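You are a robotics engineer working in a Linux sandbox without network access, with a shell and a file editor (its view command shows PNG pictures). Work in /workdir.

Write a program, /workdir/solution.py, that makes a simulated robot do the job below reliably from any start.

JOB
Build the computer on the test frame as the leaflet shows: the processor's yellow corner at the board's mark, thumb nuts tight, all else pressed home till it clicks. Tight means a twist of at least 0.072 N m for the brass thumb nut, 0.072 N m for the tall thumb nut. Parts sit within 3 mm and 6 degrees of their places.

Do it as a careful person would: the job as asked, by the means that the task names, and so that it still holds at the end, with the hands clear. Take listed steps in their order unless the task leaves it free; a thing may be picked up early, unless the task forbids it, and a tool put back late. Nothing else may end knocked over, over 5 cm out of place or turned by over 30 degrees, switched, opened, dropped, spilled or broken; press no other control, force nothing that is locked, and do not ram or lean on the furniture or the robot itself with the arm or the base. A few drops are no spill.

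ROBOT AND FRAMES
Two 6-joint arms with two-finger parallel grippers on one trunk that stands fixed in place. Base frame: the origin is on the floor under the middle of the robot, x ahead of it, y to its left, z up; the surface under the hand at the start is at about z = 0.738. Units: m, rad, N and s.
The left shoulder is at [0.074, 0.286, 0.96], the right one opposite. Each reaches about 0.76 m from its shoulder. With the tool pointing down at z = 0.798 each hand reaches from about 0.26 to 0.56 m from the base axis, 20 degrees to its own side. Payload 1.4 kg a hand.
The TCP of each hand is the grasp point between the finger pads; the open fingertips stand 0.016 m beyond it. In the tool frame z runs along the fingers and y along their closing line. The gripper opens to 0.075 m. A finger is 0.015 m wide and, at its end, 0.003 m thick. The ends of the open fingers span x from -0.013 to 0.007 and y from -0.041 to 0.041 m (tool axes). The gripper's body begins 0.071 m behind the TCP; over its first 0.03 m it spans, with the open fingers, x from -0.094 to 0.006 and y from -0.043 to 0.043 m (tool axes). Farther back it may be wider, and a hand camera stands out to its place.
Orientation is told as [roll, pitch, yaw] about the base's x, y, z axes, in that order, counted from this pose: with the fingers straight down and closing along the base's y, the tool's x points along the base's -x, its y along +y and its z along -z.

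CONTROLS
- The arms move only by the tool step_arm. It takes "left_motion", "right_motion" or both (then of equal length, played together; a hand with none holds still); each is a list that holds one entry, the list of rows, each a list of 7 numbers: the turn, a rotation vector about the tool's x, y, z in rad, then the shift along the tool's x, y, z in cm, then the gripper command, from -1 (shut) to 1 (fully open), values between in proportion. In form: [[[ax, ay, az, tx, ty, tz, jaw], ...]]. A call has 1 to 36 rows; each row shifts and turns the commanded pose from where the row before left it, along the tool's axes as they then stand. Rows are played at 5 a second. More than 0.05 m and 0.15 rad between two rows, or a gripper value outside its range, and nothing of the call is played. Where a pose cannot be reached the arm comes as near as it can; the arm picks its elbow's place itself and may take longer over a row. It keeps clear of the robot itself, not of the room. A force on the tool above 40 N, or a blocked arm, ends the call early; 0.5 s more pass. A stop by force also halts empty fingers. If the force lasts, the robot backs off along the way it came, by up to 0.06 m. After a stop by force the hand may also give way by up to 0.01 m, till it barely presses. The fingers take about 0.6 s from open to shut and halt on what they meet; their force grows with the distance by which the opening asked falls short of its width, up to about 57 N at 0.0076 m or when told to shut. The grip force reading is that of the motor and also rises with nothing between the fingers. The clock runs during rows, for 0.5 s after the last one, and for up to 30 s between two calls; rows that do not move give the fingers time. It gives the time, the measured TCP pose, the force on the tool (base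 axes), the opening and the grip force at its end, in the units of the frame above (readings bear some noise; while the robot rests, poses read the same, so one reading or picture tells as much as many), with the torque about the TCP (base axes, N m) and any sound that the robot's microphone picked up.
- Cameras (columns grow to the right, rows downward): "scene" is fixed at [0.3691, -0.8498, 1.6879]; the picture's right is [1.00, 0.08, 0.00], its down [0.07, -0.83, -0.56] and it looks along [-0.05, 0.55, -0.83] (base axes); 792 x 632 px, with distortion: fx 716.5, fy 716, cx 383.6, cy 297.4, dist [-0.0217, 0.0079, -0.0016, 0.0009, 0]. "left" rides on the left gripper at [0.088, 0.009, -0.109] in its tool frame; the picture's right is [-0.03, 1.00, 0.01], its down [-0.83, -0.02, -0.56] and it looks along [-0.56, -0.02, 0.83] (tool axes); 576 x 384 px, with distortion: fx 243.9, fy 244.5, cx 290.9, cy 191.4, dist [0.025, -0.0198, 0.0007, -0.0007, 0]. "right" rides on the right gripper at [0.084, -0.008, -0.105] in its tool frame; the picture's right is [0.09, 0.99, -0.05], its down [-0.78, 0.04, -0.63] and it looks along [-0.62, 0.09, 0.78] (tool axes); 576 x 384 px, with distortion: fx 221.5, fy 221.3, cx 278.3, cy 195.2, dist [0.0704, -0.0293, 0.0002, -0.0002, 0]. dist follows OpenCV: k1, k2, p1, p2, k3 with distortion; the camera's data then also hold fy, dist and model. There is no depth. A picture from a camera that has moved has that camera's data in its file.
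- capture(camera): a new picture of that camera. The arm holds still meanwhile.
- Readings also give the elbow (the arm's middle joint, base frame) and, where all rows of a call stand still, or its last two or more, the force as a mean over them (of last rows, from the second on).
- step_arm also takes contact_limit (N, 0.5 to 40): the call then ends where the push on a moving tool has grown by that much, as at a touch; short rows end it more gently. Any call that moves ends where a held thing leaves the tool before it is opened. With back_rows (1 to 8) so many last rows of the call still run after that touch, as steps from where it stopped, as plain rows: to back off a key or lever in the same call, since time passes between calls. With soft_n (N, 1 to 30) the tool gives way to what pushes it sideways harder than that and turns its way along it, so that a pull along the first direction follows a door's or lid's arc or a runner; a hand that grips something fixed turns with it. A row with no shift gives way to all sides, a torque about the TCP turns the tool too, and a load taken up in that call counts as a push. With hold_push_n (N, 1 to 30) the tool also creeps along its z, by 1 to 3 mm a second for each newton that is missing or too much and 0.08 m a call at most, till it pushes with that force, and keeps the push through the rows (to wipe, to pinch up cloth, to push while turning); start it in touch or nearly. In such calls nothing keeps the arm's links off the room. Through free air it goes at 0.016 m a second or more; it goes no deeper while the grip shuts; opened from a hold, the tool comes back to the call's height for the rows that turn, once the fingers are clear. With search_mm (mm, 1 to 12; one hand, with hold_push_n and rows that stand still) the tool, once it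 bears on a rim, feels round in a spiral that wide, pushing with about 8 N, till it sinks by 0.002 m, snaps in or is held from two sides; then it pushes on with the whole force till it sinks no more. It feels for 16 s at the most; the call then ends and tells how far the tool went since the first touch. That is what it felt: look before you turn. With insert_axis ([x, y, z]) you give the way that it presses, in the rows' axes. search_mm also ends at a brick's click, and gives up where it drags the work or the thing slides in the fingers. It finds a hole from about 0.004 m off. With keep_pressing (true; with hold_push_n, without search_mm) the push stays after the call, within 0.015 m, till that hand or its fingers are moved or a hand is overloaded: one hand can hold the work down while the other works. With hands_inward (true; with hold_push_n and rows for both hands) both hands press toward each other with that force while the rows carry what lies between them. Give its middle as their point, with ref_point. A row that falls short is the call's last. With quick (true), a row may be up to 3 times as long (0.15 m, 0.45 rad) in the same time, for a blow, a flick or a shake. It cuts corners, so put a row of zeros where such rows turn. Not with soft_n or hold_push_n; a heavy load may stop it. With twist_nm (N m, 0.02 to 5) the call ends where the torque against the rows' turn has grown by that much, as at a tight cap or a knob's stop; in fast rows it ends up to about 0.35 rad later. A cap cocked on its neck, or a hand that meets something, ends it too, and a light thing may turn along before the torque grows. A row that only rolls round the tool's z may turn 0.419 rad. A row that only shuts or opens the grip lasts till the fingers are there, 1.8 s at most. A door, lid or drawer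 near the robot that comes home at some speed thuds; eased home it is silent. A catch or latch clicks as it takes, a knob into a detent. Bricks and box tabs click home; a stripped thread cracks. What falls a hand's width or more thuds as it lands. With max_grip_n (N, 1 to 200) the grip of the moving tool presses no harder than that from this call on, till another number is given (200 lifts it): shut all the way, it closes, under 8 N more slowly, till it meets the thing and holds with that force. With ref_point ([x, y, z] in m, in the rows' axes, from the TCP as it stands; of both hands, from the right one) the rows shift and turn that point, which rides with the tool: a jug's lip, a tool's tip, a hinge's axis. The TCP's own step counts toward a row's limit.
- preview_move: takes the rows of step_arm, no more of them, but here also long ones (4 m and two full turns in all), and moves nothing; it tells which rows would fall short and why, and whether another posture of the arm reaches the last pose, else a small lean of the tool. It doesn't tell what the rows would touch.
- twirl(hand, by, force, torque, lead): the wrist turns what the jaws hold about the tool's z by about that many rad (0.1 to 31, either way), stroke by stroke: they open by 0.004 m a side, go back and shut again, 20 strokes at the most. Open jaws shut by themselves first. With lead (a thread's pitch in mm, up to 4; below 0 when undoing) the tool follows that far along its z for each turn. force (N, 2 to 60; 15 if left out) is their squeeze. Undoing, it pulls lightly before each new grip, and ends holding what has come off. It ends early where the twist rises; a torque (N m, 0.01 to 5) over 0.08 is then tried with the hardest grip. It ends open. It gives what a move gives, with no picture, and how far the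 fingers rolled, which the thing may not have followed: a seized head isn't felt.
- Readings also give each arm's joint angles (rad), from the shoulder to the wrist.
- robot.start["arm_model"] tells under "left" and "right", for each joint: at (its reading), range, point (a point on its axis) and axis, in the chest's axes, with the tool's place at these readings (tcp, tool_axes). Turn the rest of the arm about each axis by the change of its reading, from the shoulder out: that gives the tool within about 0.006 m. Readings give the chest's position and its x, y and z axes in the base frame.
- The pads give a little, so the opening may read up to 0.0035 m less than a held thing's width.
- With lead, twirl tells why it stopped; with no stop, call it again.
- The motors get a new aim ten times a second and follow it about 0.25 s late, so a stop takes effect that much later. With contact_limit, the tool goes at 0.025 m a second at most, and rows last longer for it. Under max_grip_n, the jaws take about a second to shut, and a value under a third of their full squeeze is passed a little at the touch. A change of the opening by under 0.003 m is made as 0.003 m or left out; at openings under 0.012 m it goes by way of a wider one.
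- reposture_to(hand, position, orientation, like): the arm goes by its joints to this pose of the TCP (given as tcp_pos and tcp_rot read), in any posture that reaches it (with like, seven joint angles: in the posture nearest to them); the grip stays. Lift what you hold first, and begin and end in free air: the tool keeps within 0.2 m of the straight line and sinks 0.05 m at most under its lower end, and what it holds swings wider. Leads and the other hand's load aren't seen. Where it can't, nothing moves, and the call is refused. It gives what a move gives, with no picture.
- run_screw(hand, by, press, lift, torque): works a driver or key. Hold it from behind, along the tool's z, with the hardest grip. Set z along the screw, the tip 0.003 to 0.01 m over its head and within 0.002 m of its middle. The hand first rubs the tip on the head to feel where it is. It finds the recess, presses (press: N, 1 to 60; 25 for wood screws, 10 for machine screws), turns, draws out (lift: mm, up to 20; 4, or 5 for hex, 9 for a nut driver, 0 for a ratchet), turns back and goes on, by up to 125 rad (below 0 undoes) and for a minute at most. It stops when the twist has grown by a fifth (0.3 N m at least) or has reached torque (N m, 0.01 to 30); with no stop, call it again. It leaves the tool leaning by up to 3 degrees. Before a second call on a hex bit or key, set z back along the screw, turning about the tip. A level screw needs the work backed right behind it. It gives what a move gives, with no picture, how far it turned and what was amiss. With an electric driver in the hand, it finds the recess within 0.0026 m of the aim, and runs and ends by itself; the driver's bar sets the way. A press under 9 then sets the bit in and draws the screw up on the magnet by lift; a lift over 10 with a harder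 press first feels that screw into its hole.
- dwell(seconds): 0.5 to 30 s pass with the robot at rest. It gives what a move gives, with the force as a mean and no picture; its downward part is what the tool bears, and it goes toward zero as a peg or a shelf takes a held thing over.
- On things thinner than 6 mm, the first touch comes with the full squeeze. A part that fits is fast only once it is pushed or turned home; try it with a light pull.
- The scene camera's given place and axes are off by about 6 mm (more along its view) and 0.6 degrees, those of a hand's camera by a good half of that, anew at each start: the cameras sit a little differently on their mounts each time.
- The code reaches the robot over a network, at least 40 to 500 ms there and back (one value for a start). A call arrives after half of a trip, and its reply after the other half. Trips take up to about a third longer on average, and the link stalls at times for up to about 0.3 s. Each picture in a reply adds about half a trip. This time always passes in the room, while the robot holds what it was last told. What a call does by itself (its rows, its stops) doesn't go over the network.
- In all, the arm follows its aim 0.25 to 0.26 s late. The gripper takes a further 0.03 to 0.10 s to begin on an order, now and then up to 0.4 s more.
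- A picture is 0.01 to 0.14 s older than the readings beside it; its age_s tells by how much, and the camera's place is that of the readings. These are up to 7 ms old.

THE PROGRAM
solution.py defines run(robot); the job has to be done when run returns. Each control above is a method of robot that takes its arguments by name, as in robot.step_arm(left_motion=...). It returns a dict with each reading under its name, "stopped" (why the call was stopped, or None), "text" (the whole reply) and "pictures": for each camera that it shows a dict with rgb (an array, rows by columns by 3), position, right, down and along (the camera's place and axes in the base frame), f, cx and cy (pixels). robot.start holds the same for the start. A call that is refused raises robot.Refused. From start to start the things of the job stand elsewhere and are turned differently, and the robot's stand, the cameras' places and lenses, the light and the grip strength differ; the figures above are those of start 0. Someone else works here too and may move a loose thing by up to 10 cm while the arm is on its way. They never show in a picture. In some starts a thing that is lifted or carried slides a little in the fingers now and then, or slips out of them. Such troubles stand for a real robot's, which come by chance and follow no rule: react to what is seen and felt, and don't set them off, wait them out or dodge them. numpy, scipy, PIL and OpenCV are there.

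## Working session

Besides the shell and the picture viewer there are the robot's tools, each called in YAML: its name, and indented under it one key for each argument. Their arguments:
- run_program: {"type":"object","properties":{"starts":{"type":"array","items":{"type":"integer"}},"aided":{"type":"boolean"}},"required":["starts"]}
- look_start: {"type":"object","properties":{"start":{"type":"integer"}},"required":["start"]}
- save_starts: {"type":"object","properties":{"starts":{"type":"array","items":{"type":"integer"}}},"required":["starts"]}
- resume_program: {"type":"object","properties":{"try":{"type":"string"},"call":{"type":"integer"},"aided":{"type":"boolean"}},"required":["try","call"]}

Start 0 reads:
clock: 0.0
left_tcp_pos: [0.2712, 0.043, 0.9604]
left_tcp_rot: [-0.004, -0.012, -0.005]
left_force: [-0.6, 0.5, 0.4]
left_ft_torque: [0.01, -0.03, 0.0]
left_opening: 0.0752
left_gripper_force: 0.1
left_joint angles: [0.792, 0.337, 0.0, 1.504, 1.288, 1.576, 0.785]
left_elbow: [0.1358, 0.2241, 1.2089]
right_tcp_pos: [0.2865, -0.2713, 1.0083]
right_tcp_rot: [0.009, -0.003, 0.0]
right_force: [0.8, -0.6, -0.1]
right_ft_torque: [0.0, 0.01, 0.0]
right_opening: 0.0752
right_gripper_force: 0.0
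right_joint angles: [0.101, 0.0, 0.0, 1.714, 1.424, 1.562, 0.101]
right_elbow: [0.08, -0.2982, 1.224]
chest position: [-0.0001, 0.0, 0.9599]
chest axes: [[1.0, -0.0005, 0.0], [0.0005, 1.0, 0.0], [0.0, 0.0, 1.0]]
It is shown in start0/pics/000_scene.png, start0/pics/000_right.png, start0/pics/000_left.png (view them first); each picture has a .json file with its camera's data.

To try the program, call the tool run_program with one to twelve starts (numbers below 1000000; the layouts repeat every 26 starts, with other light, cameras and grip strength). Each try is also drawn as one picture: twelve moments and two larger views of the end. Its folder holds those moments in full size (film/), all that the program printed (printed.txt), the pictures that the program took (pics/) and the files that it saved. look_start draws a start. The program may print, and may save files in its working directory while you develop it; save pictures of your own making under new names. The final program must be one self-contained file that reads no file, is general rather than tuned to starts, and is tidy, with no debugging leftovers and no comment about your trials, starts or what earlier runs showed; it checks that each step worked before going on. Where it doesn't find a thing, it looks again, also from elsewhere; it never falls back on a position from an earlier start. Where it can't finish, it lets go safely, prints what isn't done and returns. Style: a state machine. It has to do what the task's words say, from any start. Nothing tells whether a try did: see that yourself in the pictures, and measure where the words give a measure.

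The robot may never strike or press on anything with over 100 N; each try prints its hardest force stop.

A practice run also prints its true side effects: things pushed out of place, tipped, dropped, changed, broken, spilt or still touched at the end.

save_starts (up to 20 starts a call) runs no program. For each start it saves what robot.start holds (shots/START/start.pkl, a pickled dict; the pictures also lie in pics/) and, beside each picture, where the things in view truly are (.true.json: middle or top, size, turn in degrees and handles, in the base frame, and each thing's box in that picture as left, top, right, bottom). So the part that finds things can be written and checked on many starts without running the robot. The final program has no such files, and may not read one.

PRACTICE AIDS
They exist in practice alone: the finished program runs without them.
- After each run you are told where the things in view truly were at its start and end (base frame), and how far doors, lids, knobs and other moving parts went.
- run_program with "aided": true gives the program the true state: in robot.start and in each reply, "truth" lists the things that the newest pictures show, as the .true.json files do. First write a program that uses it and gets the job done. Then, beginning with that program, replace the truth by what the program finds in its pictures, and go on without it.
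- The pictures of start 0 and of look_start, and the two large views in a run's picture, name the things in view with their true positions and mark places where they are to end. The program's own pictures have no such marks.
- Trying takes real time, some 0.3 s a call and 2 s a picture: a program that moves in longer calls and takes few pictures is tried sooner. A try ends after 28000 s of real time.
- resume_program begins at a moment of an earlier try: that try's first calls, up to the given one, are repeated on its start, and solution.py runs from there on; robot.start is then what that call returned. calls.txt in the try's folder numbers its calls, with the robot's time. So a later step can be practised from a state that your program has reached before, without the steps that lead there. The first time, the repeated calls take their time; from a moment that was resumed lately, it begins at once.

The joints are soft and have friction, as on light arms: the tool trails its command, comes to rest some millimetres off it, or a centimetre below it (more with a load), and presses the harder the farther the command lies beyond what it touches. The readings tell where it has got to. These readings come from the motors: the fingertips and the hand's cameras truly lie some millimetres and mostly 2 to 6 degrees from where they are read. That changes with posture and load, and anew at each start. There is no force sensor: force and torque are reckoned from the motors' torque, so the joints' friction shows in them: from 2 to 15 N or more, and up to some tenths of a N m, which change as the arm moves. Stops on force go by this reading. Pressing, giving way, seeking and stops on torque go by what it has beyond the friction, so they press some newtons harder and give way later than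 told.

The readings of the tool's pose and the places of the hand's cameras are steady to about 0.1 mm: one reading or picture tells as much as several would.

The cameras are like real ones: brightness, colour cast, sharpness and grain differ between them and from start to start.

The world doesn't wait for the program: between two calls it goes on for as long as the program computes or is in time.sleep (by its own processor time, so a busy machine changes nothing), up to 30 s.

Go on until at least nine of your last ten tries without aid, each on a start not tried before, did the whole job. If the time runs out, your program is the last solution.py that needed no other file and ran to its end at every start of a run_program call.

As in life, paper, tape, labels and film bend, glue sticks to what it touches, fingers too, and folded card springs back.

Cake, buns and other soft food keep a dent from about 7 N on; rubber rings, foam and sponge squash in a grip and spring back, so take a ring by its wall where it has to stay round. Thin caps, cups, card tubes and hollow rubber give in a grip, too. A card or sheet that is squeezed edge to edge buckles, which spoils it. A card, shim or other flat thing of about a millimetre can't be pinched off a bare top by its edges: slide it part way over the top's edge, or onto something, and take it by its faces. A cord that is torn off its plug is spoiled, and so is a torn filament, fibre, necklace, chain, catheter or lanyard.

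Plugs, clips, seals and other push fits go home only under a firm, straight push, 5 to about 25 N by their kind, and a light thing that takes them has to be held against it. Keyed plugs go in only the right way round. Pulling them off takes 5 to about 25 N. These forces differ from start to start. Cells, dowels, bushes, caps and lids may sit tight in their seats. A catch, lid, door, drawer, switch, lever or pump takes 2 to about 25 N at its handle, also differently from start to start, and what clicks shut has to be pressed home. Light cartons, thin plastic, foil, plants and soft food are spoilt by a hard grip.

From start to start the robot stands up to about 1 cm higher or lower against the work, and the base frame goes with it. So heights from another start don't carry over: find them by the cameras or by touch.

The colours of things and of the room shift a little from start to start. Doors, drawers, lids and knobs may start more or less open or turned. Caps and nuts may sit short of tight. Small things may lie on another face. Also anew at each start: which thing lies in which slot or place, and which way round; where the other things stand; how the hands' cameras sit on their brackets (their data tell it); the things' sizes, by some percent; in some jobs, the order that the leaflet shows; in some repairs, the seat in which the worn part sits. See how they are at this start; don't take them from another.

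```bash
cd /workdir; ls -laR . | head -50; for f in start0/pics/*.json; do echo $f; cat $f; echo; done; nproc; free -g; python3 -c "import cv2, scipy, numpy; print(cv2.__version__, scipy.__version__, numpy.__version__)"; python3 --version
```

```text
.:
total 16
drwxr-xr-x  4 agent agent 4096 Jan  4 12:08 .
drwxr-xr-x 22 root  root  4096 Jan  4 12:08 ..
drwxr-xr-x  2 agent agent 4096 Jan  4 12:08 pics
drwxr-xr-x  3 agent agent 4096 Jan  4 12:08 start0

./pics:
total 8
drwxr-xr-x 2 agent agent 4096 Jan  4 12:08 .
drwxr-xr-x 4 agent agent 4096 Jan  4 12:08 ..

./start0:
total 12
drwxr-xr-x 3 agent agent 4096 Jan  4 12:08 .
drwxr-xr-x 4 agent agent 4096 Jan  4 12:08 ..
drwxr-xr-x 2 agent agent 4096 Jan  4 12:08 pics

./start0/pics:
total 1272
drwxr-xr-x 2 agent agent   4096 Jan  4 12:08 .
drwxr-xr-x 3 agent agent   4096 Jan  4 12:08 ..
-rw-r--r-- 1 agent agent    278 Jan  1  1970 000_left.json
-rw-r--r-- 1 agent agent 296758 Jan  1  1970 000_left.png
-rw-r--r-- 1 agent agent    278 Jan  1  1970 000_right.json
-rw-r--r-- 1 agent agent 366231 Jan  1  1970 000_right.png
-rw-r--r-- 1 agent agent    276 Jan  1  1970 000_scene.json
-rw-r--r-- 1 agent agent 613948 Jan  1  1970 000_scene.png
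start0/pics/000_left.json
{"position": [0.1823, 0.0542, 1.0682], "right": [0.0352, 0.9994, -0.0122], "down": [0.8235, -0.0221, 0.5669], "along": [0.5662, -0.0299, -0.8237], "f": 243.9, "cx": 290.9, "cy": 191.4, "fy": 244.5, "dist": [0.025, -0.0198, 0.0007, -0.0007, 0], "model": "radial", "age_s": 0.055}
start0/pics/000_right.json
{"position": [0.2008, -0.2794, 1.1122], "right": [-0.0898, 0.9944, 0.0562], "down": [0.7767, 0.0346, 0.6289], "along": [0.6235, 0.1001, -0.7753], "f": 221.5, "cx": 278.3, "cy": 195.2, "fy": 221.3, "dist": [0.0704, -0.0293, 0.0002, -0.0002, 0], "model": "radial", "age_s": 0.042}
start0/pics/000_scene.json
{"position": [0.3691, -0.8498, 1.6879], "right": [0.9965, 0.084, 0.0], "down": [0.0698, -0.8286, -0.5555], "along": [-0.0466, 0.5536, -0.8315], "f": 716.5, "cx": 383.6, "cy": 297.4, "fy": 716.0, "dist": [-0.0217, 0.0079, -0.0016, 0.0009, 0], "model": "radial", "age_s": 0.103}
2
               total        used        free      shared  buff/cache   available
Mem:               3           0           3           0           0           3
Swap:              0           0           0
4.12.0 1.16.1 2.3.5
Python 3.13.15
```

View /workdir/start0/pics/000_scene.png

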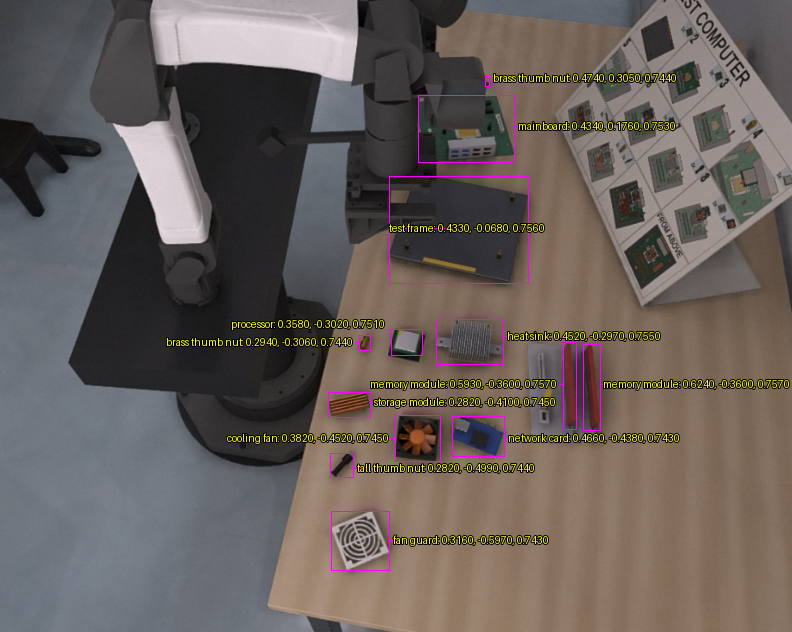

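View /workdir/start0/pics/000_right.png

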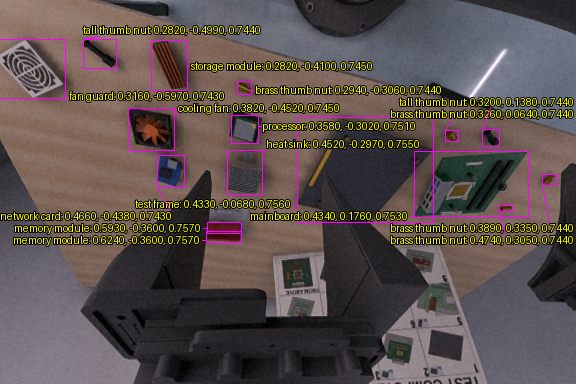

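View /workdir/start0/pics/000_left.png

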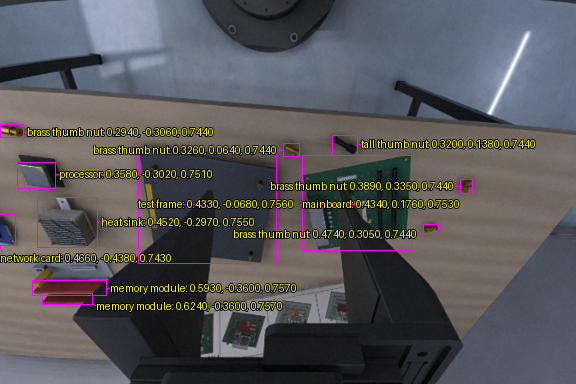

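save_starts:
  starts: [0,1,2,3,4,5,6,7,8,9,10,11,12,13,14,15,16,17,18,19]

```text
shots/0: start.pkl, pics/000_scene.true.json, pics/000_right.true.json, pics/000_left.true.json
shots/1: start.pkl, pics/000_scene.true.json, pics/000_right.true.json, pics/000_left.true.json
shots/2: start.pkl, pics/000_scene.true.json, pics/000_right.true.json, pics/000_left.true.json
shots/3: start.pkl, pics/000_scene.true.json, pics/000_right.true.json, pics/000_left.true.json
shots/4: start.pkl, pics/000_scene.true.json, pics/000_right.true.json, pics/000_left.true.json
shots/5: start.pkl, pics/000_scene.true.json, pics/000_right.true.json, pics/000_left.true.json
shots/6: start.pkl, pics/000_scene.true.json, pics/000_right.true.json, pics/000_left.true.json
shots/7: start.pkl, pics/000_scene.true.json, pics/000_right.true.json, pics/000_left.true.json
shots/8: start.pkl, pics/000_scene.true.json, pics/000_right.true.json, pics/000_left.true.json
shots/9: start.pkl, pics/000_scene.true.json, pics/000_right.true.json, pics/000_left.true.json
shots/10: start.pkl, pics/000_scene.true.json, pics/000_right.true.json, pics/000_left.true.json
shots/11: start.pkl, pics/000_scene.true.json, pics/000_right.true.json, pics/000_left.true.json
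shots/12: start.pkl, pics/000_scene.true.json, pics/000_right.true.json, pics/000_left.true.json
shots/13: start.pkl, pics/000_scene.true.json, pics/000_right.true.json, pics/000_left.true.json
shots/14: start.pkl, pics/000_scene.true.json, pics/000_right.true.json, pics/000_left.true.json
shots/15: start.pkl, pics/000_scene.true.json, pics/000_right.true.json, pics/000_left.true.json
shots/16: start.pkl, pics/000_scene.true.json, pics/000_right.true.json, pics/000_left.true.json
shots/17: start.pkl, pics/000_scene.true.json, pics/000_right.true.json, pics/000_left.true.json
shots/18: start.pkl, pics/000_scene.true.json, pics/000_right.true.json, pics/000_left.true.json
shots/19: start.pkl, pics/000_scene.true.json, pics/000_right.true.json, pics/000_left.true.json
```

```bash
cd /workdir; ls -R shots/0; cat shots/0/pics/000_scene.true.json; echo; cat shots/0/pics/000_left.true.json; python3 -c "
import pickle
d=pickle.load(open('shots/0/start.pkl','rb'))
for k,v in d.items():
    if k!='pictures': print(k, v)
for k,v in d['pictures'].items():
    print(k,{a:(b if a!='rgb' else b.shape) for a,b in v.items()})
"; pip list 2>/dev/null; which gcc g++ cc clang
```

```text
shots/0:
pics
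start.pkl

shots/0/pics:
000_left.json
000_left.png
000_left.true.json
000_right.json
000_right.png
000_right.true.json
000_scene.json
000_scene.png
000_scene.true.json
{"time_s": 0.0, "things": [{"name": "test frame", "centre": [0.433, -0.068, 0.756], "size": [0.199, 0.189, 0.035], "yaw": 169.0, "tilt": 0, "foot_top_z": [0.738, 0.773], "box": [389, 176, 528, 283]}, {"name": "mainboard", "centre": [0.434, 0.176, 0.753], "size": [0.161, 0.161, 0.03], "yaw": -168.0, "tilt": 0, "foot_top_z": [0.738, 0.768], "box": [418, 95, 514, 162]}, {"name": "processor", "centre": [0.358, -0.302, 0.751], "size": [0.038, 0.038, 0.004], "yaw": -99.0, "tilt": 0, "foot_top_z": [0.749, 0.753], "box": [391, 329, 422, 355]}, {"name": "heat sink", "centre": [0.452, -0.297, 0.755], "size": [0.1, 0.057, 0.034], "yaw": -5.0, "tilt": 0, "foot_top_z": [0.738, 0.772], "box": [436, 319, 503, 364]}, {"name": "brass thumb nut", "centre": [0.326, 0.064, 0.744], "size": [0.012, 0.012, 0.019], "yaw": 63.0, "tilt": 90, "foot_top_z": [0.738, 0.75]}, {"name": "brass thumb nut", "centre": [0.294, -0.306, 0.744], "size": [0.012, 0.012, 0.019], "yaw": 75.0, "tilt": 90, "foot_top_z": [0.738, 0.75], "box": [359, 335, 370, 350]}, {"name": "brass thumb nut", "centre": [0.389, 0.335, 0.744], "size": [0.012, 0.012, 0.019], "yaw": -174.0, "tilt": 90, "foot_top_z": [0.738, 0.75]}, {"name": "brass thumb nut", "centre": [0.474, 0.305, 0.744], "size": [0.012, 0.012, 0.019], "yaw": 100.0, "tilt": 90, "foot_top_z": [0.738, 0.75], "box": [485, 76, 489, 86]}, {"name": "storage module", "centre": [0.282, -0.41, 0.745], "size": [0.021, 0.057, 0.014], "yaw": -71.0, "tilt": 0, "foot_top_z": [0.738, 0.752], "box": [328, 392, 370, 417]}, {"name": "tall thumb nut", "centre": [0.32, 0.138, 0.744], "size": [0.012, 0.012, 0.034], "yaw":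 -120.0, "tilt": 88, "foot_top_z": [0.737, 0.751]}, {"name": "tall thumb nut", "centre": [0.282, -0.499, 0.744], "size": [0.012, 0.012, 0.034], "yaw": -125.0, "tilt": 88, "foot_top_z": [0.737, 0.751], "box": [330, 453, 353, 477]}, {"name": "cooling fan", "centre": [0.382, -0.452, 0.745], "size": [0.057, 0.057, 0.014], "yaw": -2.0, "tilt": 0, "foot_top_z": [0.738, 0.752], "box": [395, 415, 440, 461]}, {"name": "fan guard", "centre": [0.316, -0.597, 0.743], "size": [0.057, 0.057, 0.009], "yaw": -63.0, "tilt": 0, "foot_top_z": [0.738, 0.748], "box": [331, 511, 389, 570]}, {"name": "memory module", "centre": [0.593, -0.36, 0.757], "size": [0.126, 0.007, 0.031], "yaw": 90.0, "tilt": 3, "foot_top_z": [0.742, 0.773], "box": [563, 342, 576, 429]}, {"name": "memory module", "centre": [0.624, -0.36, 0.757], "size": [0.126, 0.007, 0.031], "yaw": 90.0, "tilt": 3, "foot_top_z": [0.742, 0.773], "box": [583, 344, 600, 430]}, {"name": "network card", "centre": [0.466, -0.438, 0.743], "size": [0.011, 0.065, 0.044], "yaw": -18.0, "tilt": 90, "foot_top_z": [0.735, 0.75], "box": [452, 416, 504, 456]}]}
{"time_s": 0.0, "things": [{"name": "test frame", "centre": [0.433, -0.068, 0.756], "size": [0.199, 0.189, 0.035], "yaw": 169.0, "tilt": 0, "foot_top_z": [0.738, 0.773], "box": [138, 147, 276, 263]}, {"name": "mainboard", "centre": [0.434, 0.176, 0.753], "size": [0.161, 0.161, 0.03], "yaw": -168.0, "tilt": 0, "foot_top_z": [0.738, 0.768], "box": [302, 155, 411, 250]}, {"name": "processor", "centre": [0.358, -0.302, 0.751], "size": [0.038, 0.038, 0.004], "yaw": -99.0, "tilt": 0, "foot_top_z": [0.749, 0.753], "box": [17, 162, 55, 188]}, {"name": "heat sink", "centre": [0.452, -0.297, 0.755], "size": [0.1, 0.057, 0.034], "yaw": -5.0, "tilt": 0, "foot_top_z": [0.738, 0.772], "box": [37, 197, 97,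 247]}, {"name": "brass thumb nut", "centre": [0.326, 0.064, 0.744], "size": [0.012, 0.012, 0.019], "yaw": 63.0, "tilt": 90, "foot_top_z": [0.738, 0.75], "box": [283, 143, 299, 156]}, {"name": "brass thumb nut", "centre": [0.294, -0.306, 0.744], "size": [0.012, 0.012, 0.019], "yaw": 75.0, "tilt": 90, "foot_top_z": [0.738, 0.75], "box": [0, 124, 23, 137]}, {"name": "brass thumb nut", "centre": [0.389, 0.335, 0.744], "size": [0.012, 0.012, 0.019], "yaw": -174.0, "tilt": 90, "foot_top_z": [0.738, 0.75], "box": [460, 179, 472, 193]}, {"name": "brass thumb nut", "centre": [0.474, 0.305, 0.744], "size": [0.012, 0.012, 0.019], "yaw": 100.0, "tilt": 90, "foot_top_z": [0.738, 0.75], "box": [423, 224, 438, 233]}, {"name": "storage module", "centre": [0.282, -0.41, 0.745], "size": [0.021, 0.057, 0.014], "yaw": -71.0, "tilt": 0, "foot_top_z": [0.738, 0.752]}, {"name": "tall thumb nut", "centre": [0.32, 0.138, 0.744], "size": [0.012, 0.012, 0.034], "yaw": -120.0, "tilt": 88, "foot_top_z": [0.737, 0.751], "box": [332, 135, 357, 155]}, {"name": "tall thumb nut", "centre": [0.282, -0.499, 0.744], "size": [0.012, 0.012, 0.034], "yaw": -125.0, "tilt": 88, "foot_top_z": [0.737, 0.751]}, {"name": "cooling fan", "centre": [0.382, -0.452, 0.745], "size": [0.057, 0.057, 0.014], "yaw": -2.0, "tilt": 0, "foot_top_z": [0.738, 0.752]}, {"name": "fan guard", "centre": [0.316, -0.597, 0.743], "size": [0.057, 0.057, 0.009], "yaw": -63.0, "tilt": 0, "foot_top_z": [0.738, 0.748]}, {"name": "memory module", "centre": [0.593, -0.36, 0.757], "size": [0.126, 0.007, 0.031], "yaw": 90.0, "tilt": 3, "foot_top_z": [0.742, 0.773], "box": [32, 280, 106, 295]}, {"name": "memory module", "centre": [0.624, -0.36, 0.757], "size": [0.126, 0.007, 0.031], "yaw": 90.0, "tilt": 3, "foot_top_z": [0.742, 0.773], "box": [42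, 293, 92, 304]}, {"name": "network card", "centre": [0.466, -0.438, 0.743], "size": [0.011, 0.065, 0.044], "yaw": -18.0, "tilt": 90, "foot_top_z": [0.735, 0.75], "box": [-13, 214, 15, 245]}]}stopped None
text clock: 0.0
left_tcp_pos: [0.2712, 0.043, 0.9604]
left_tcp_rot: [-0.004, -0.012, -0.005]
left_force: [-0.6, 0.5, 0.4]
left_ft_torque: [0.01, -0.03, 0.0]
left_opening: 0.0752
left_gripper_force: 0.1
left_joint angles: [0.792, 0.337, 0.0, 1.504, 1.288, 1.576, 0.785]
left_elbow: [0.1358, 0.2241, 1.2089]
right_tcp_pos: [0.2865, -0.2713, 1.0083]
right_tcp_rot: [0.009, -0.003, 0.0]
right_force: [0.8, -0.6, -0.1]
right_ft_torque: [0.0, 0.01, 0.0]
right_opening: 0.0752
right_gripper_force: 0.0
right_joint angles: [0.101, 0.0, 0.0, 1.714, 1.424, 1.562, 0.101]
right_elbow: [0.08, -0.2982, 1.224]
chest position: [-0.0001, 0.0, 0.9599]
chest axes: [[1.0, -0.0005, 0.0], [0.0005, 1.0, 0.0], [0.0, 0.0, 1.0]]
clock 0.0
left_tcp_pos [0.2712, 0.043, 0.9604]
left_tcp_rot [-0.004, -0.012, -0.005]
left_force [-0.6, 0.5, 0.4]
left_ft_torque [0.01, -0.03, 0.0]
left_opening 0.0752
left_gripper_force 0.1
left_joint angles [0.792, 0.337, 0.0, 1.504, 1.288, 1.576, 0.785]
left_elbow [0.1358, 0.2241, 1.2089]
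right_tcp_pos [0.2865, -0.2713, 1.0083]
right_tcp_rot [0.009, -0.003, 0.0]
right_force [0.8, -0.6, -0.1]
right_ft_torque [0.0, 0.01, 0.0]
right_opening 0.0752
right_gripper_force 0.0
right_joint angles [0.101, 0.0, 0.0, 1.714, 1.424, 1.562, 0.101]
right_elbow [0.08, -0.2982, 1.224]
chest position [-0.0001, 0.0, 0.9599]
chest axes [[1.0, -0.0005, 0.0], [0.0005, 1.0, 0.0], [0.0, 0.0, 1.0]]
arm_model {'left': {'at': [0.79168, 0.3372, 0.0, 1.50482, 1.28823, 1.57621, 0.78592], 'range': [[-2.58309, 3.01942], [-1.53589, 2.05949], [0.0, 0.0], [0.03491, 3.05433], [-1.53589, 1.53589], [0.03491, 3.10669], [-2.05949, 2.05949]], 'point': [[0.06, 0.3, -0.0409], [0.074, 0.2858, 0.0], [0.074, 0.2858, 0.0], [0.1354, 0.2236, 0.2491], [0.3126, 0.0442, 0.2413], [0.3409, 0.0155, 0.1677], [0.3136, 0.0435, 0.132]], 'axis': [[0.0, 0.0, -1.0], [0.7115, 0.7027, 0.0], [0.0, 0.0, 0.0], [0.7115, 0.7027, 0.0], [0.7115, 0.7027, 0.0], [0.7026, -0.7115, 0.0113], [-0.0118, 0.0043, 0.9999]], 'slides': [False, False, False, False, False, False, False], 'tcp': [0.2711, 0.0432, 0.0005], 'tool_axes': [[-0.9999, 0.0056, -0.0118], [0.0057, 1.0, -0.0042], [0.0118, -0.0043, -0.9999]]}, 'right': {'at': [0.1014, -0.0007, 0.0, 1.71374, 1.42419, 1.56277, 0.10158], 'range': [[-2.58309, 3.01942], [-1.53589, 2.05949], [0.0, 0.0], [0.03491, 3.05433], [-1.53589, 1.53589], [0.03491, 3.10669], [-2.05949, 2.05949]], 'point': [[0.06, -0.3, -0.0409], [0.0799, -0.298, 0.0], [0.0799, -0.298, 0.0], [0.0797, -0.298, 0.264], [0.3295, -0.2726, 0.2887], [0.3691, -0.2686, 0.2148], [0.3299, -0.2723, 0.1794]], 'axis': [[0.0, 0.0, 1.0], [-0.1012, 0.9949, 0.0], [0.0, 0.0, 0.0], [-0.1012, 0.9949, 0.0], [-0.1012, 0.9949, 0.0], [-0.9949, -0.1012, -0.0044], [0.0035, 0.0085, -1.0]], 'slides': [False, False, False, False, False, False, False],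 'tcp': [0.2864, -0.2711, 0.0482], 'tool_axes': [[-1.0, 0.0003, -0.0035], [0.0002, 1.0, 0.0085], [0.0035, 0.0085, -1.0]]}}
scene {'position': array([ 0.3691, -0.8498,  1.6879]), 'right': array([0.9965, 0.084 , 0.    ]), 'down': array([ 0.0698, -0.8286, -0.5555]), 'along': array([-0.0466,  0.5536, -0.8315]), 'f': 716.5, 'cx': 383.6, 'cy': 297.4, 'fy': 716.0, 'dist': array([-0.0217,  0.0079, -0.0016,  0.0009,  0.    ]), 'model': 'radial', 'age_s': 0.103, 'rgb': (632, 792, 3)}
right {'position': array([ 0.2008, -0.2794,  1.1122]), 'right': array([-0.0898,  0.9944,  0.0562]), 'down': array([0.7767, 0.0346, 0.6289]), 'along': array([ 0.6235,  0.1001, -0.7753]), 'f': 221.5, 'cx': 278.3, 'cy': 195.2, 'fy': 221.3, 'dist': array([ 0.0704, -0.0293,  0.0002, -0.0002,  0.    ]), 'model': 'radial', 'age_s': 0.042, 'rgb': (384, 576, 3)}
left {'position': array([0.1823, 0.0542, 1.0682]), 'right': array([ 0.0352,  0.9994, -0.0122]), 'down': array([ 0.8235, -0.0221,  0.5669]), 'along': array([ 0.5662, -0.0299, -0.8237]), 'f': 243.9, 'cx': 290.9, 'cy': 191.4, 'fy': 244.5, 'dist': array([ 0.025 , -0.0198,  0.0007, -0.0007,  0.    ]), 'model': 'radial', 'age_s': 0.055, 'rgb': (384, 576, 3)}which: no gcc in (/usr/local/sbin:/usr/local/bin:/usr/sbin:/usr/bin:/sbin:/bin)
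which: no g++ in (/usr/local/sbin:/usr/local/bin:/usr/sbin:/usr/bin:/sbin:/bin)
which: no cc in (/usr/local/sbin:/usr/local/bin:/usr/sbin:/usr/bin:/sbin:/bin)
which: no clang in (/usr/local/sbin:/usr/local/bin:/usr/sbin:/usr/bin:/sbin:/bin)
```

save_starts:
  starts: [20,21,22,23,24,25,26,27,52]

```text
shots/20: start.pkl, pics/000_scene.true.json, pics/000_right.true.json, pics/000_left.true.json
shots/21: start.pkl, pics/000_scene.true.json, pics/000_right.true.json, pics/000_left.true.json
shots/22: start.pkl, pics/000_scene.true.json, pics/000_right.true.json, pics/000_left.true.json
shots/23: start.pkl, pics/000_scene.true.json, pics/000_right.true.json, pics/000_left.true.json
shots/24: start.pkl, pics/000_scene.true.json, pics/000_right.true.json, pics/000_left.true.json
shots/25: start.pkl, pics/000_scene.true.json, pics/000_right.true.json, pics/000_left.true.json
shots/26: start.pkl, pics/000_scene.true.json, pics/000_right.true.json, pics/000_left.true.json
shots/27: start.pkl, pics/000_scene.true.json, pics/000_right.true.json, pics/000_left.true.json
shots/52: start.pkl, pics/000_scene.true.json, pics/000_right.true.json, pics/000_left.true.json
```

```bash
cd /workdir; mkdir -p tools v; cat > tools/mont.py <<'E'
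import sys,cv2,numpy as np
def mont(files,out,cols=3,scale=1.0,crop=None):
    ims=[]
    for f in files:
        im=cv2.imread(f) if isinstance(f,str) else f
        if crop: im=im[crop[1]:crop[3],crop[0]:crop[2]]
        if scale!=1: im=cv2.resize(im,None,fx=scale,fy=scale,interpolation=cv2.INTER_CUBIC if scale>1 else cv2.INTER_AREA)
        ims.append(im)
    h=max(i.shape[0] for i in ims);w=max(i.shape[1] for i in ims)
    rows=(len(ims)+cols-1)//cols
    M=np.zeros((rows*h,cols*w,3),np.uint8)
    for k,i in enumerate(ims):
        M[k//cols*h:k//cols*h+i.shape[0],k%cols*w:k%cols*w+i.shape[1]]=i
    cv2.imwrite(out,M)
if __name__=='__main__':
    mont(sys.argv[4:],sys.argv[1],int(sys.argv[2]),float(sys.argv[3]))
E
python3 tools/mont.py v/a.png 3 0.8 shots/{1,2,3,4,5,6}/pics/000_scene.png
python3 - <<'E'
import json,glob,pickle
for s in list(range(28))+[52]:
    T={}
    for c in ['scene','left','right']:
        for t in json.load(open(f'shots/{s}/pics/000_{c}.true.json'))['things']:
            T[(t['name'],tuple(t['centre']))]=t
    d=pickle.load(open(f'shots/{s}/start.pkl','rb'))
    if s in(0,1,2,3,4,26,52):
      print('==',s,d['left_tcp_pos'],d['right_tcp_pos'],d['pictures']['scene']['position'])
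      for k,t in sorted(T.items()): print('  ',t['name'],t['centre'],t['size'],t['yaw'],t['tilt'],t['foot_top_z'],{a:b for a,b in t.items() if a not in('name','centre','size','yaw','tilt','foot_top_z','box')})
E
```

```text
== 0 [0.2712, 0.043, 0.9604] [0.2865, -0.2713, 1.0083] [ 0.3691 -0.8498  1.6879]
   brass thumb nut [0.294, -0.306, 0.744] [0.012, 0.012, 0.019] 75.0 90 [0.738, 0.75] {}
   brass thumb nut [0.326, 0.064, 0.744] [0.012, 0.012, 0.019] 63.0 90 [0.738, 0.75] {}
   brass thumb nut [0.389, 0.335, 0.744] [0.012, 0.012, 0.019] -174.0 90 [0.738, 0.75] {}
   brass thumb nut [0.474, 0.305, 0.744] [0.012, 0.012, 0.019] 100.0 90 [0.738, 0.75] {}
   cooling fan [0.382, -0.452, 0.745] [0.057, 0.057, 0.014] -2.0 0 [0.738, 0.752] {}
   fan guard [0.316, -0.597, 0.743] [0.057, 0.057, 0.009] -63.0 0 [0.738, 0.748] {}
   heat sink [0.452, -0.297, 0.755] [0.1, 0.057, 0.034] -5.0 0 [0.738, 0.772] {}
   mainboard [0.434, 0.176, 0.753] [0.161, 0.161, 0.03] -168.0 0 [0.738, 0.768] {}
   memory module [0.593, -0.36, 0.757] [0.126, 0.007, 0.031] 90.0 3 [0.742, 0.773] {}
   memory module [0.624, -0.36, 0.757] [0.126, 0.007, 0.031] 90.0 3 [0.742, 0.773] {}
   network card [0.466, -0.438, 0.743] [0.011, 0.065, 0.044] -18.0 90 [0.735, 0.75] {}
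   processor [0.358, -0.302, 0.751] [0.038, 0.038, 0.004] -99.0 0 [0.749, 0.753] {}
   storage module [0.282, -0.41, 0.745] [0.021, 0.057, 0.014] -71.0 0 [0.738, 0.752] {}
   tall thumb nut [0.282, -0.499, 0.744] [0.012, 0.012, 0.034] -125.0 88 [0.737, 0.751] {}
   tall thumb nut [0.32, 0.138, 0.744] [0.012, 0.012, 0.034] -120.0 88 [0.737, 0.751] {}
   test frame [0.433, -0.068, 0.756] [0.199, 0.189, 0.035] 169.0 0 [0.738, 0.773] {}
== 1 [0.2662, 0.0601, 0.9677] [0.2875, -0.167, 1.004] [0.379  0.6816 1.5535]
   brass thumb nut [0.383, 0.327, 0.751] [0.012, 0.012, 0.019] -49.0 90 [0.745, 0.757] {}
   brass thumb nut [0.425, 0.3, 0.751] [0.012, 0.012, 0.019] -93.0 90 [0.745, 0.757] {}
   brass thumb nut [0.459, 0.424, 0.751] [0.012, 0.012, 0.019] -127.0 90 [0.745, 0.757] {}
   brass thumb nut [0.479, -0.238, 0.751] [0.012, 0.012, 0.019] -34.0 90 [0.745, 0.757] {}
   cooling fan [0.415, -0.383, 0.752] [0.056, 0.056, 0.014] -30.0 0 [0.745, 0.759] {}
   fan guard [0.614, -0.306, 0.75] [0.056, 0.056, 0.009] -39.0 0 [0.745, 0.755] {}
   heat sink [0.46, -0.146, 0.762] [0.099, 0.056, 0.034] -130.0 0 [0.745, 0.779] {}
   mainboard [0.606, 0.316, 0.76] [0.159, 0.159, 0.03] -6.0 0 [0.745, 0.775] {}
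   memory module [0.626, -0.129, 0.764] [0.125, 0.007, 0.031] 71.0 3 [0.749, 0.78] {}
   memory module [0.655, -0.139, 0.764] [0.125, 0.007, 0.031] 71.0 3 [0.749, 0.78] {}
   network card [0.726, -0.249, 0.75] [0.011, 0.065, 0.043] -7.0 90 [0.742, 0.757] {}
   processor [0.381, -0.108, 0.758] [0.037, 0.037, 0.004] -103.0 0 [0.756, 0.76] {}
   storage module [0.338, -0.246, 0.752] [0.021, 0.056, 0.014] 56.0 0 [0.745, 0.759] {}
   tall thumb nut [0.345, -0.19, 0.751] [0.012, 0.012, 0.034] -116.0 88 [0.745, 0.758] {}
   tall thumb nut [0.466, 0.331, 0.751] [0.012, 0.012, 0.034] 175.0 88 [0.745, 0.758] {}
   test frame [0.504, 0.085, 0.763] [0.197, 0.187, 0.035] -34.0 0 [0.745, 0.78] {}
== 2 [0.3013, 0.141, 0.9686] [0.2994, -0.1388, 0.9981] [0.7779 0.7373 1.4575]
   brass thumb nut [0.217, -0.08, 0.754] [0.013, 0.013, 0.02] -12.0 90 [0.748, 0.761] {}
   brass thumb nut [0.262, -0.037, 0.754] [0.013, 0.013, 0.02] 102.0 90 [0.748, 0.761] {}
   brass thumb nut [0.61, 0.299, 0.754] [0.013, 0.013, 0.02] 89.0 90 [0.748, 0.761] {}
   brass thumb nut [0.683, 0.411, 0.754] [0.013, 0.013, 0.02] -108.0 90 [0.748, 0.761] {}
   cooling fan [0.26, -0.434, 0.755] [0.059, 0.059, 0.015] 12.0 0 [0.748, 0.763] {}
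   fan guard [0.319, -0.189, 0.753] [0.059, 0.059, 0.01] -26.0 0 [0.748, 0.758] {}
   heat sink [0.364, -0.109, 0.766] [0.105, 0.059, 0.036] -158.0 0 [0.748, 0.783] {}
   mainboard [0.762, 0.15, 0.763] [0.168, 0.168, 0.031] -146.0 0 [0.748, 0.779] {}
   memory module [0.46, -0.205, 0.768] [0.131, 0.007, 0.033] -143.0 1 [0.752, 0.784] {}
   memory module [0.48, -0.232, 0.768] [0.131, 0.007, 0.033] 37.0 2 [0.752, 0.784] {}
   network card [0.408, -0.372, 0.753] [0.012, 0.068, 0.045] -143.0 90 [0.745, 0.761] {}
   processor [0.325, -0.021, 0.761] [0.039, 0.039, 0.004] 23.0 0 [0.759, 0.763] {}
   storage module [0.259, -0.257, 0.755] [0.022, 0.059, 0.015] -172.0 0 [0.748, 0.763] {}
   tall thumb nut [0.575, 0.229, 0.754] [0.013, 0.013, 0.036] 173.0 88 [0.747, 0.761] {}
   tall thumb nut [0.657, 0.285, 0.754] [0.013, 0.013, 0.036] 46.0 88 [0.747, 0.761] {}
   test frame [0.52, 0.021, 0.766] [0.207, 0.197, 0.037] -130.0 0 [0.748, 0.784] {}
== 3 [0.2671, 0.0552, 0.9592] [0.3221, -0.2273, 0.9579] [ 0.3011 -0.8287  1.5456]
   brass thumb nut [0.32, 0.167, 0.743] [0.012, 0.012, 0.019] 1.0 90 [0.737, 0.749] {}
   brass thumb nut [0.358, 0.151, 0.743] [0.012, 0.012, 0.019] 48.0 90 [0.737, 0.749] {}
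   brass thumb nut [0.45, 0.342, 0.743] [0.012, 0.012, 0.019] 13.0 90 [0.737, 0.749] {}
   brass thumb nut [0.459, 0.271, 0.743] [0.012, 0.012, 0.019] 85.0 90 [0.737, 0.749] {}
   cooling fan [0.511, -0.391, 0.744] [0.057, 0.057, 0.014] 4.0 0 [0.737, 0.751] {}
   fan guard [0.41, -0.462, 0.742] [0.057, 0.057, 0.009] 41.0 0 [0.737, 0.746] {}
   heat sink [0.764, -0.36, 0.754] [0.1, 0.057, 0.034] -78.0 0 [0.737, 0.771] {}
   mainboard [0.642, 0.385, 0.752] [0.161, 0.161, 0.03] -113.0 0 [0.737, 0.767] {}
   memory module [0.568, -0.198, 0.756] [0.126, 0.007, 0.031] 82.0 0 [0.741, 0.772] {}
   memory module [0.6, -0.203, 0.756] [0.126, 0.007, 0.031] 82.0 3 [0.741, 0.772] {}
   network card [0.358, -0.258, 0.742] [0.011, 0.065, 0.043] 119.0 90 [0.734, 0.749] {}
   processor [0.353, -0.167, 0.749] [0.038, 0.038, 0.004] 110.0 0 [0.747, 0.752] {}
   storage module [0.435, -0.187, 0.744] [0.021, 0.057, 0.014] 176.0 0 [0.737, 0.751] {}
   tall thumb nut [0.366, -0.342, 0.743] [0.012, 0.012, 0.034] 61.0 88 [0.736, 0.75] {}
   tall thumb nut [0.554, -0.312, 0.743] [0.012, 0.012, 0.034] -165.0 88 [0.736, 0.75] {}
   test frame [0.502, 0.044, 0.754] [0.199, 0.189, 0.035] 158.0 0 [0.737, 0.772] {}
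== 4 [0.3213, 0.0939, 0.9716] [0.2585, -0.4689, 0.9972] [0.4029 0.9441 1.8292]
   brass thumb nut [0.35, -0.194, 0.756] [0.012, 0.012, 0.019] 157.0 90 [0.75, 0.762] {}
   brass thumb nut [0.37, -0.128, 0.756] [0.012, 0.012, 0.019] 46.0 90 [0.75, 0.762] {}
   brass thumb nut [0.433, 0.188, 0.756] [0.012, 0.012, 0.019] 75.0 90 [0.75, 0.762] {}
   brass thumb nut [0.473, 0.279, 0.756] [0.012, 0.012, 0.019] 162.0 90 [0.75, 0.762] {}
   cooling fan [0.571, -0.473, 0.757] [0.058, 0.058, 0.014] 16.0 0 [0.75, 0.764] {}
   fan guard [0.633, -0.356, 0.755] [0.058, 0.058, 0.01] 81.0 0 [0.75, 0.759] {}
   heat sink [0.471, -0.167, 0.767] [0.102, 0.058, 0.035] -157.0 0 [0.75, 0.784] {}
   mainboard [0.63, 0.268, 0.765] [0.163, 0.163, 0.03] 14.0 0 [0.75, 0.78] {}
   memory module [0.601, -0.226, 0.769] [0.128, 0.007, 0.032] 78.0 3 [0.753, 0.785] {}
   memory module [0.631, -0.232, 0.769] [0.128, 0.007, 0.032] -102.0 1 [0.754, 0.785] {}
   network card [0.45, -0.294, 0.755] [0.012, 0.066, 0.044] -55.0 90 [0.747, 0.762] {}
   processor [0.4, -0.057, 0.764] [0.038, 0.038, 0.004] -122.0 0 [0.761, 0.766] {}
   storage module [0.374, -0.333, 0.757] [0.021, 0.058, 0.014] 101.0 0 [0.75, 0.764] {}
   tall thumb nut [0.473, 0.226, 0.756] [0.012, 0.012, 0.035] -83.0 88 [0.749, 0.763] {}
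   tall thumb nut [0.475, 0.4, 0.756] [0.012, 0.012, 0.035] 83.0 88 [0.749, 0.763] {}
   test frame [0.62, 0.019, 0.768] [0.202, 0.192, 0.036] -28.0 0 [0.75, 0.785] {}
== 26 [0.2739, 0.0141, 0.9609] [0.2894, -0.2678, 0.9589] [ 0.0597 -0.896   1.5714]
   brass thumb nut [0.294, -0.306, 0.744] [0.012, 0.012, 0.019] 75.0 90 [0.738, 0.75] {}
   brass thumb nut [0.326, 0.064, 0.744] [0.012, 0.012, 0.019] 63.0 90 [0.738, 0.75] {}
   brass thumb nut [0.389, 0.335, 0.744] [0.012, 0.012, 0.019] -174.0 90 [0.738, 0.75] {}
   brass thumb nut [0.474, 0.305, 0.744] [0.012, 0.012, 0.019] 100.0 90 [0.738, 0.75] {}
   cooling fan [0.382, -0.452, 0.745] [0.057, 0.057, 0.014] -2.0 0 [0.738, 0.752] {}
   fan guard [0.316, -0.597, 0.743] [0.057, 0.057, 0.009] -63.0 0 [0.738, 0.748] {}
   heat sink [0.452, -0.297, 0.755] [0.1, 0.057, 0.034] -5.0 0 [0.738, 0.772] {}
   mainboard [0.434, 0.176, 0.753] [0.161, 0.161, 0.03] -168.0 0 [0.738, 0.768] {}
   memory module [0.593, -0.36, 0.757] [0.126, 0.007, 0.031] 90.0 3 [0.742, 0.773] {}
   memory module [0.624, -0.36, 0.757] [0.126, 0.007, 0.031] 90.0 3 [0.742, 0.773] {}
   network card [0.466, -0.438, 0.743] [0.011, 0.065, 0.044] -18.0 90 [0.735, 0.75] {}
   processor [0.358, -0.302, 0.751] [0.038, 0.038, 0.004] -99.0 0 [0.749, 0.753] {}
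   storage module [0.282, -0.41, 0.745] [0.021, 0.057, 0.014] -71.0 0 [0.738, 0.752] {}
   tall thumb nut [0.282, -0.499, 0.744] [0.012, 0.012, 0.034] -125.0 88 [0.737, 0.751] {}
   tall thumb nut [0.32, 0.138, 0.744] [0.012, 0.012, 0.034] -120.0 88 [0.737, 0.751] {}
   test frame [0.433, -0.068, 0.756] [0.199, 0.189, 0.035] 169.0 0 [0.738, 0.773] {}
== 52 [0.2716, 0.04, 0.985] [0.2929, -0.264, 0.959] [ 0.1629 -1.0235  1.447 ]
   brass thumb nut [0.294, -0.306, 0.744] [0.012, 0.012, 0.019] 75.0 90 [0.738, 0.75] {}
   brass thumb nut [0.326, 0.064, 0.744] [0.012, 0.012, 0.019] 63.0 90 [0.738, 0.75] {}
   brass thumb nut [0.389, 0.335, 0.744] [0.012, 0.012, 0.019] -174.0 90 [0.738, 0.75] {}
   brass thumb nut [0.474, 0.305, 0.744] [0.012, 0.012, 0.019] 100.0 90 [0.738, 0.75] {}
   cooling fan [0.382, -0.452, 0.745] [0.057, 0.057, 0.014] -2.0 0 [0.738, 0.752] {}
   fan guard [0.316, -0.597, 0.743] [0.057, 0.057, 0.009] -63.0 0 [0.738, 0.748] {}
   heat sink [0.452, -0.297, 0.755] [0.1, 0.057, 0.034] -5.0 0 [0.738, 0.772] {}
   mainboard [0.434, 0.176, 0.753] [0.161, 0.161, 0.03] -168.0 0 [0.738, 0.768] {}
   memory module [0.593, -0.36, 0.757] [0.126, 0.007, 0.031] 90.0 3 [0.742, 0.773] {}
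   memory module [0.624, -0.36, 0.757] [0.126, 0.007, 0.031] 90.0 3 [0.742, 0.773] {}
   network card [0.466, -0.438, 0.743] [0.011, 0.065, 0.044] -18.0 90 [0.735, 0.75] {}
   processor [0.358, -0.302, 0.751] [0.038, 0.038, 0.004] -99.0 0 [0.749, 0.753] {}
   storage module [0.282, -0.41, 0.745] [0.021, 0.057, 0.014] -71.0 0 [0.738, 0.752] {}
   tall thumb nut [0.282, -0.499, 0.744] [0.012, 0.012, 0.034] -125.0 88 [0.737, 0.751] {}
   tall thumb nut [0.32, 0.138, 0.744] [0.012, 0.012, 0.034] -120.0 88 [0.737, 0.751] {}
   test frame [0.433, -0.068, 0.756] [0.199, 0.189, 0.035] 169.0 0 [0.738, 0.773] {}
```

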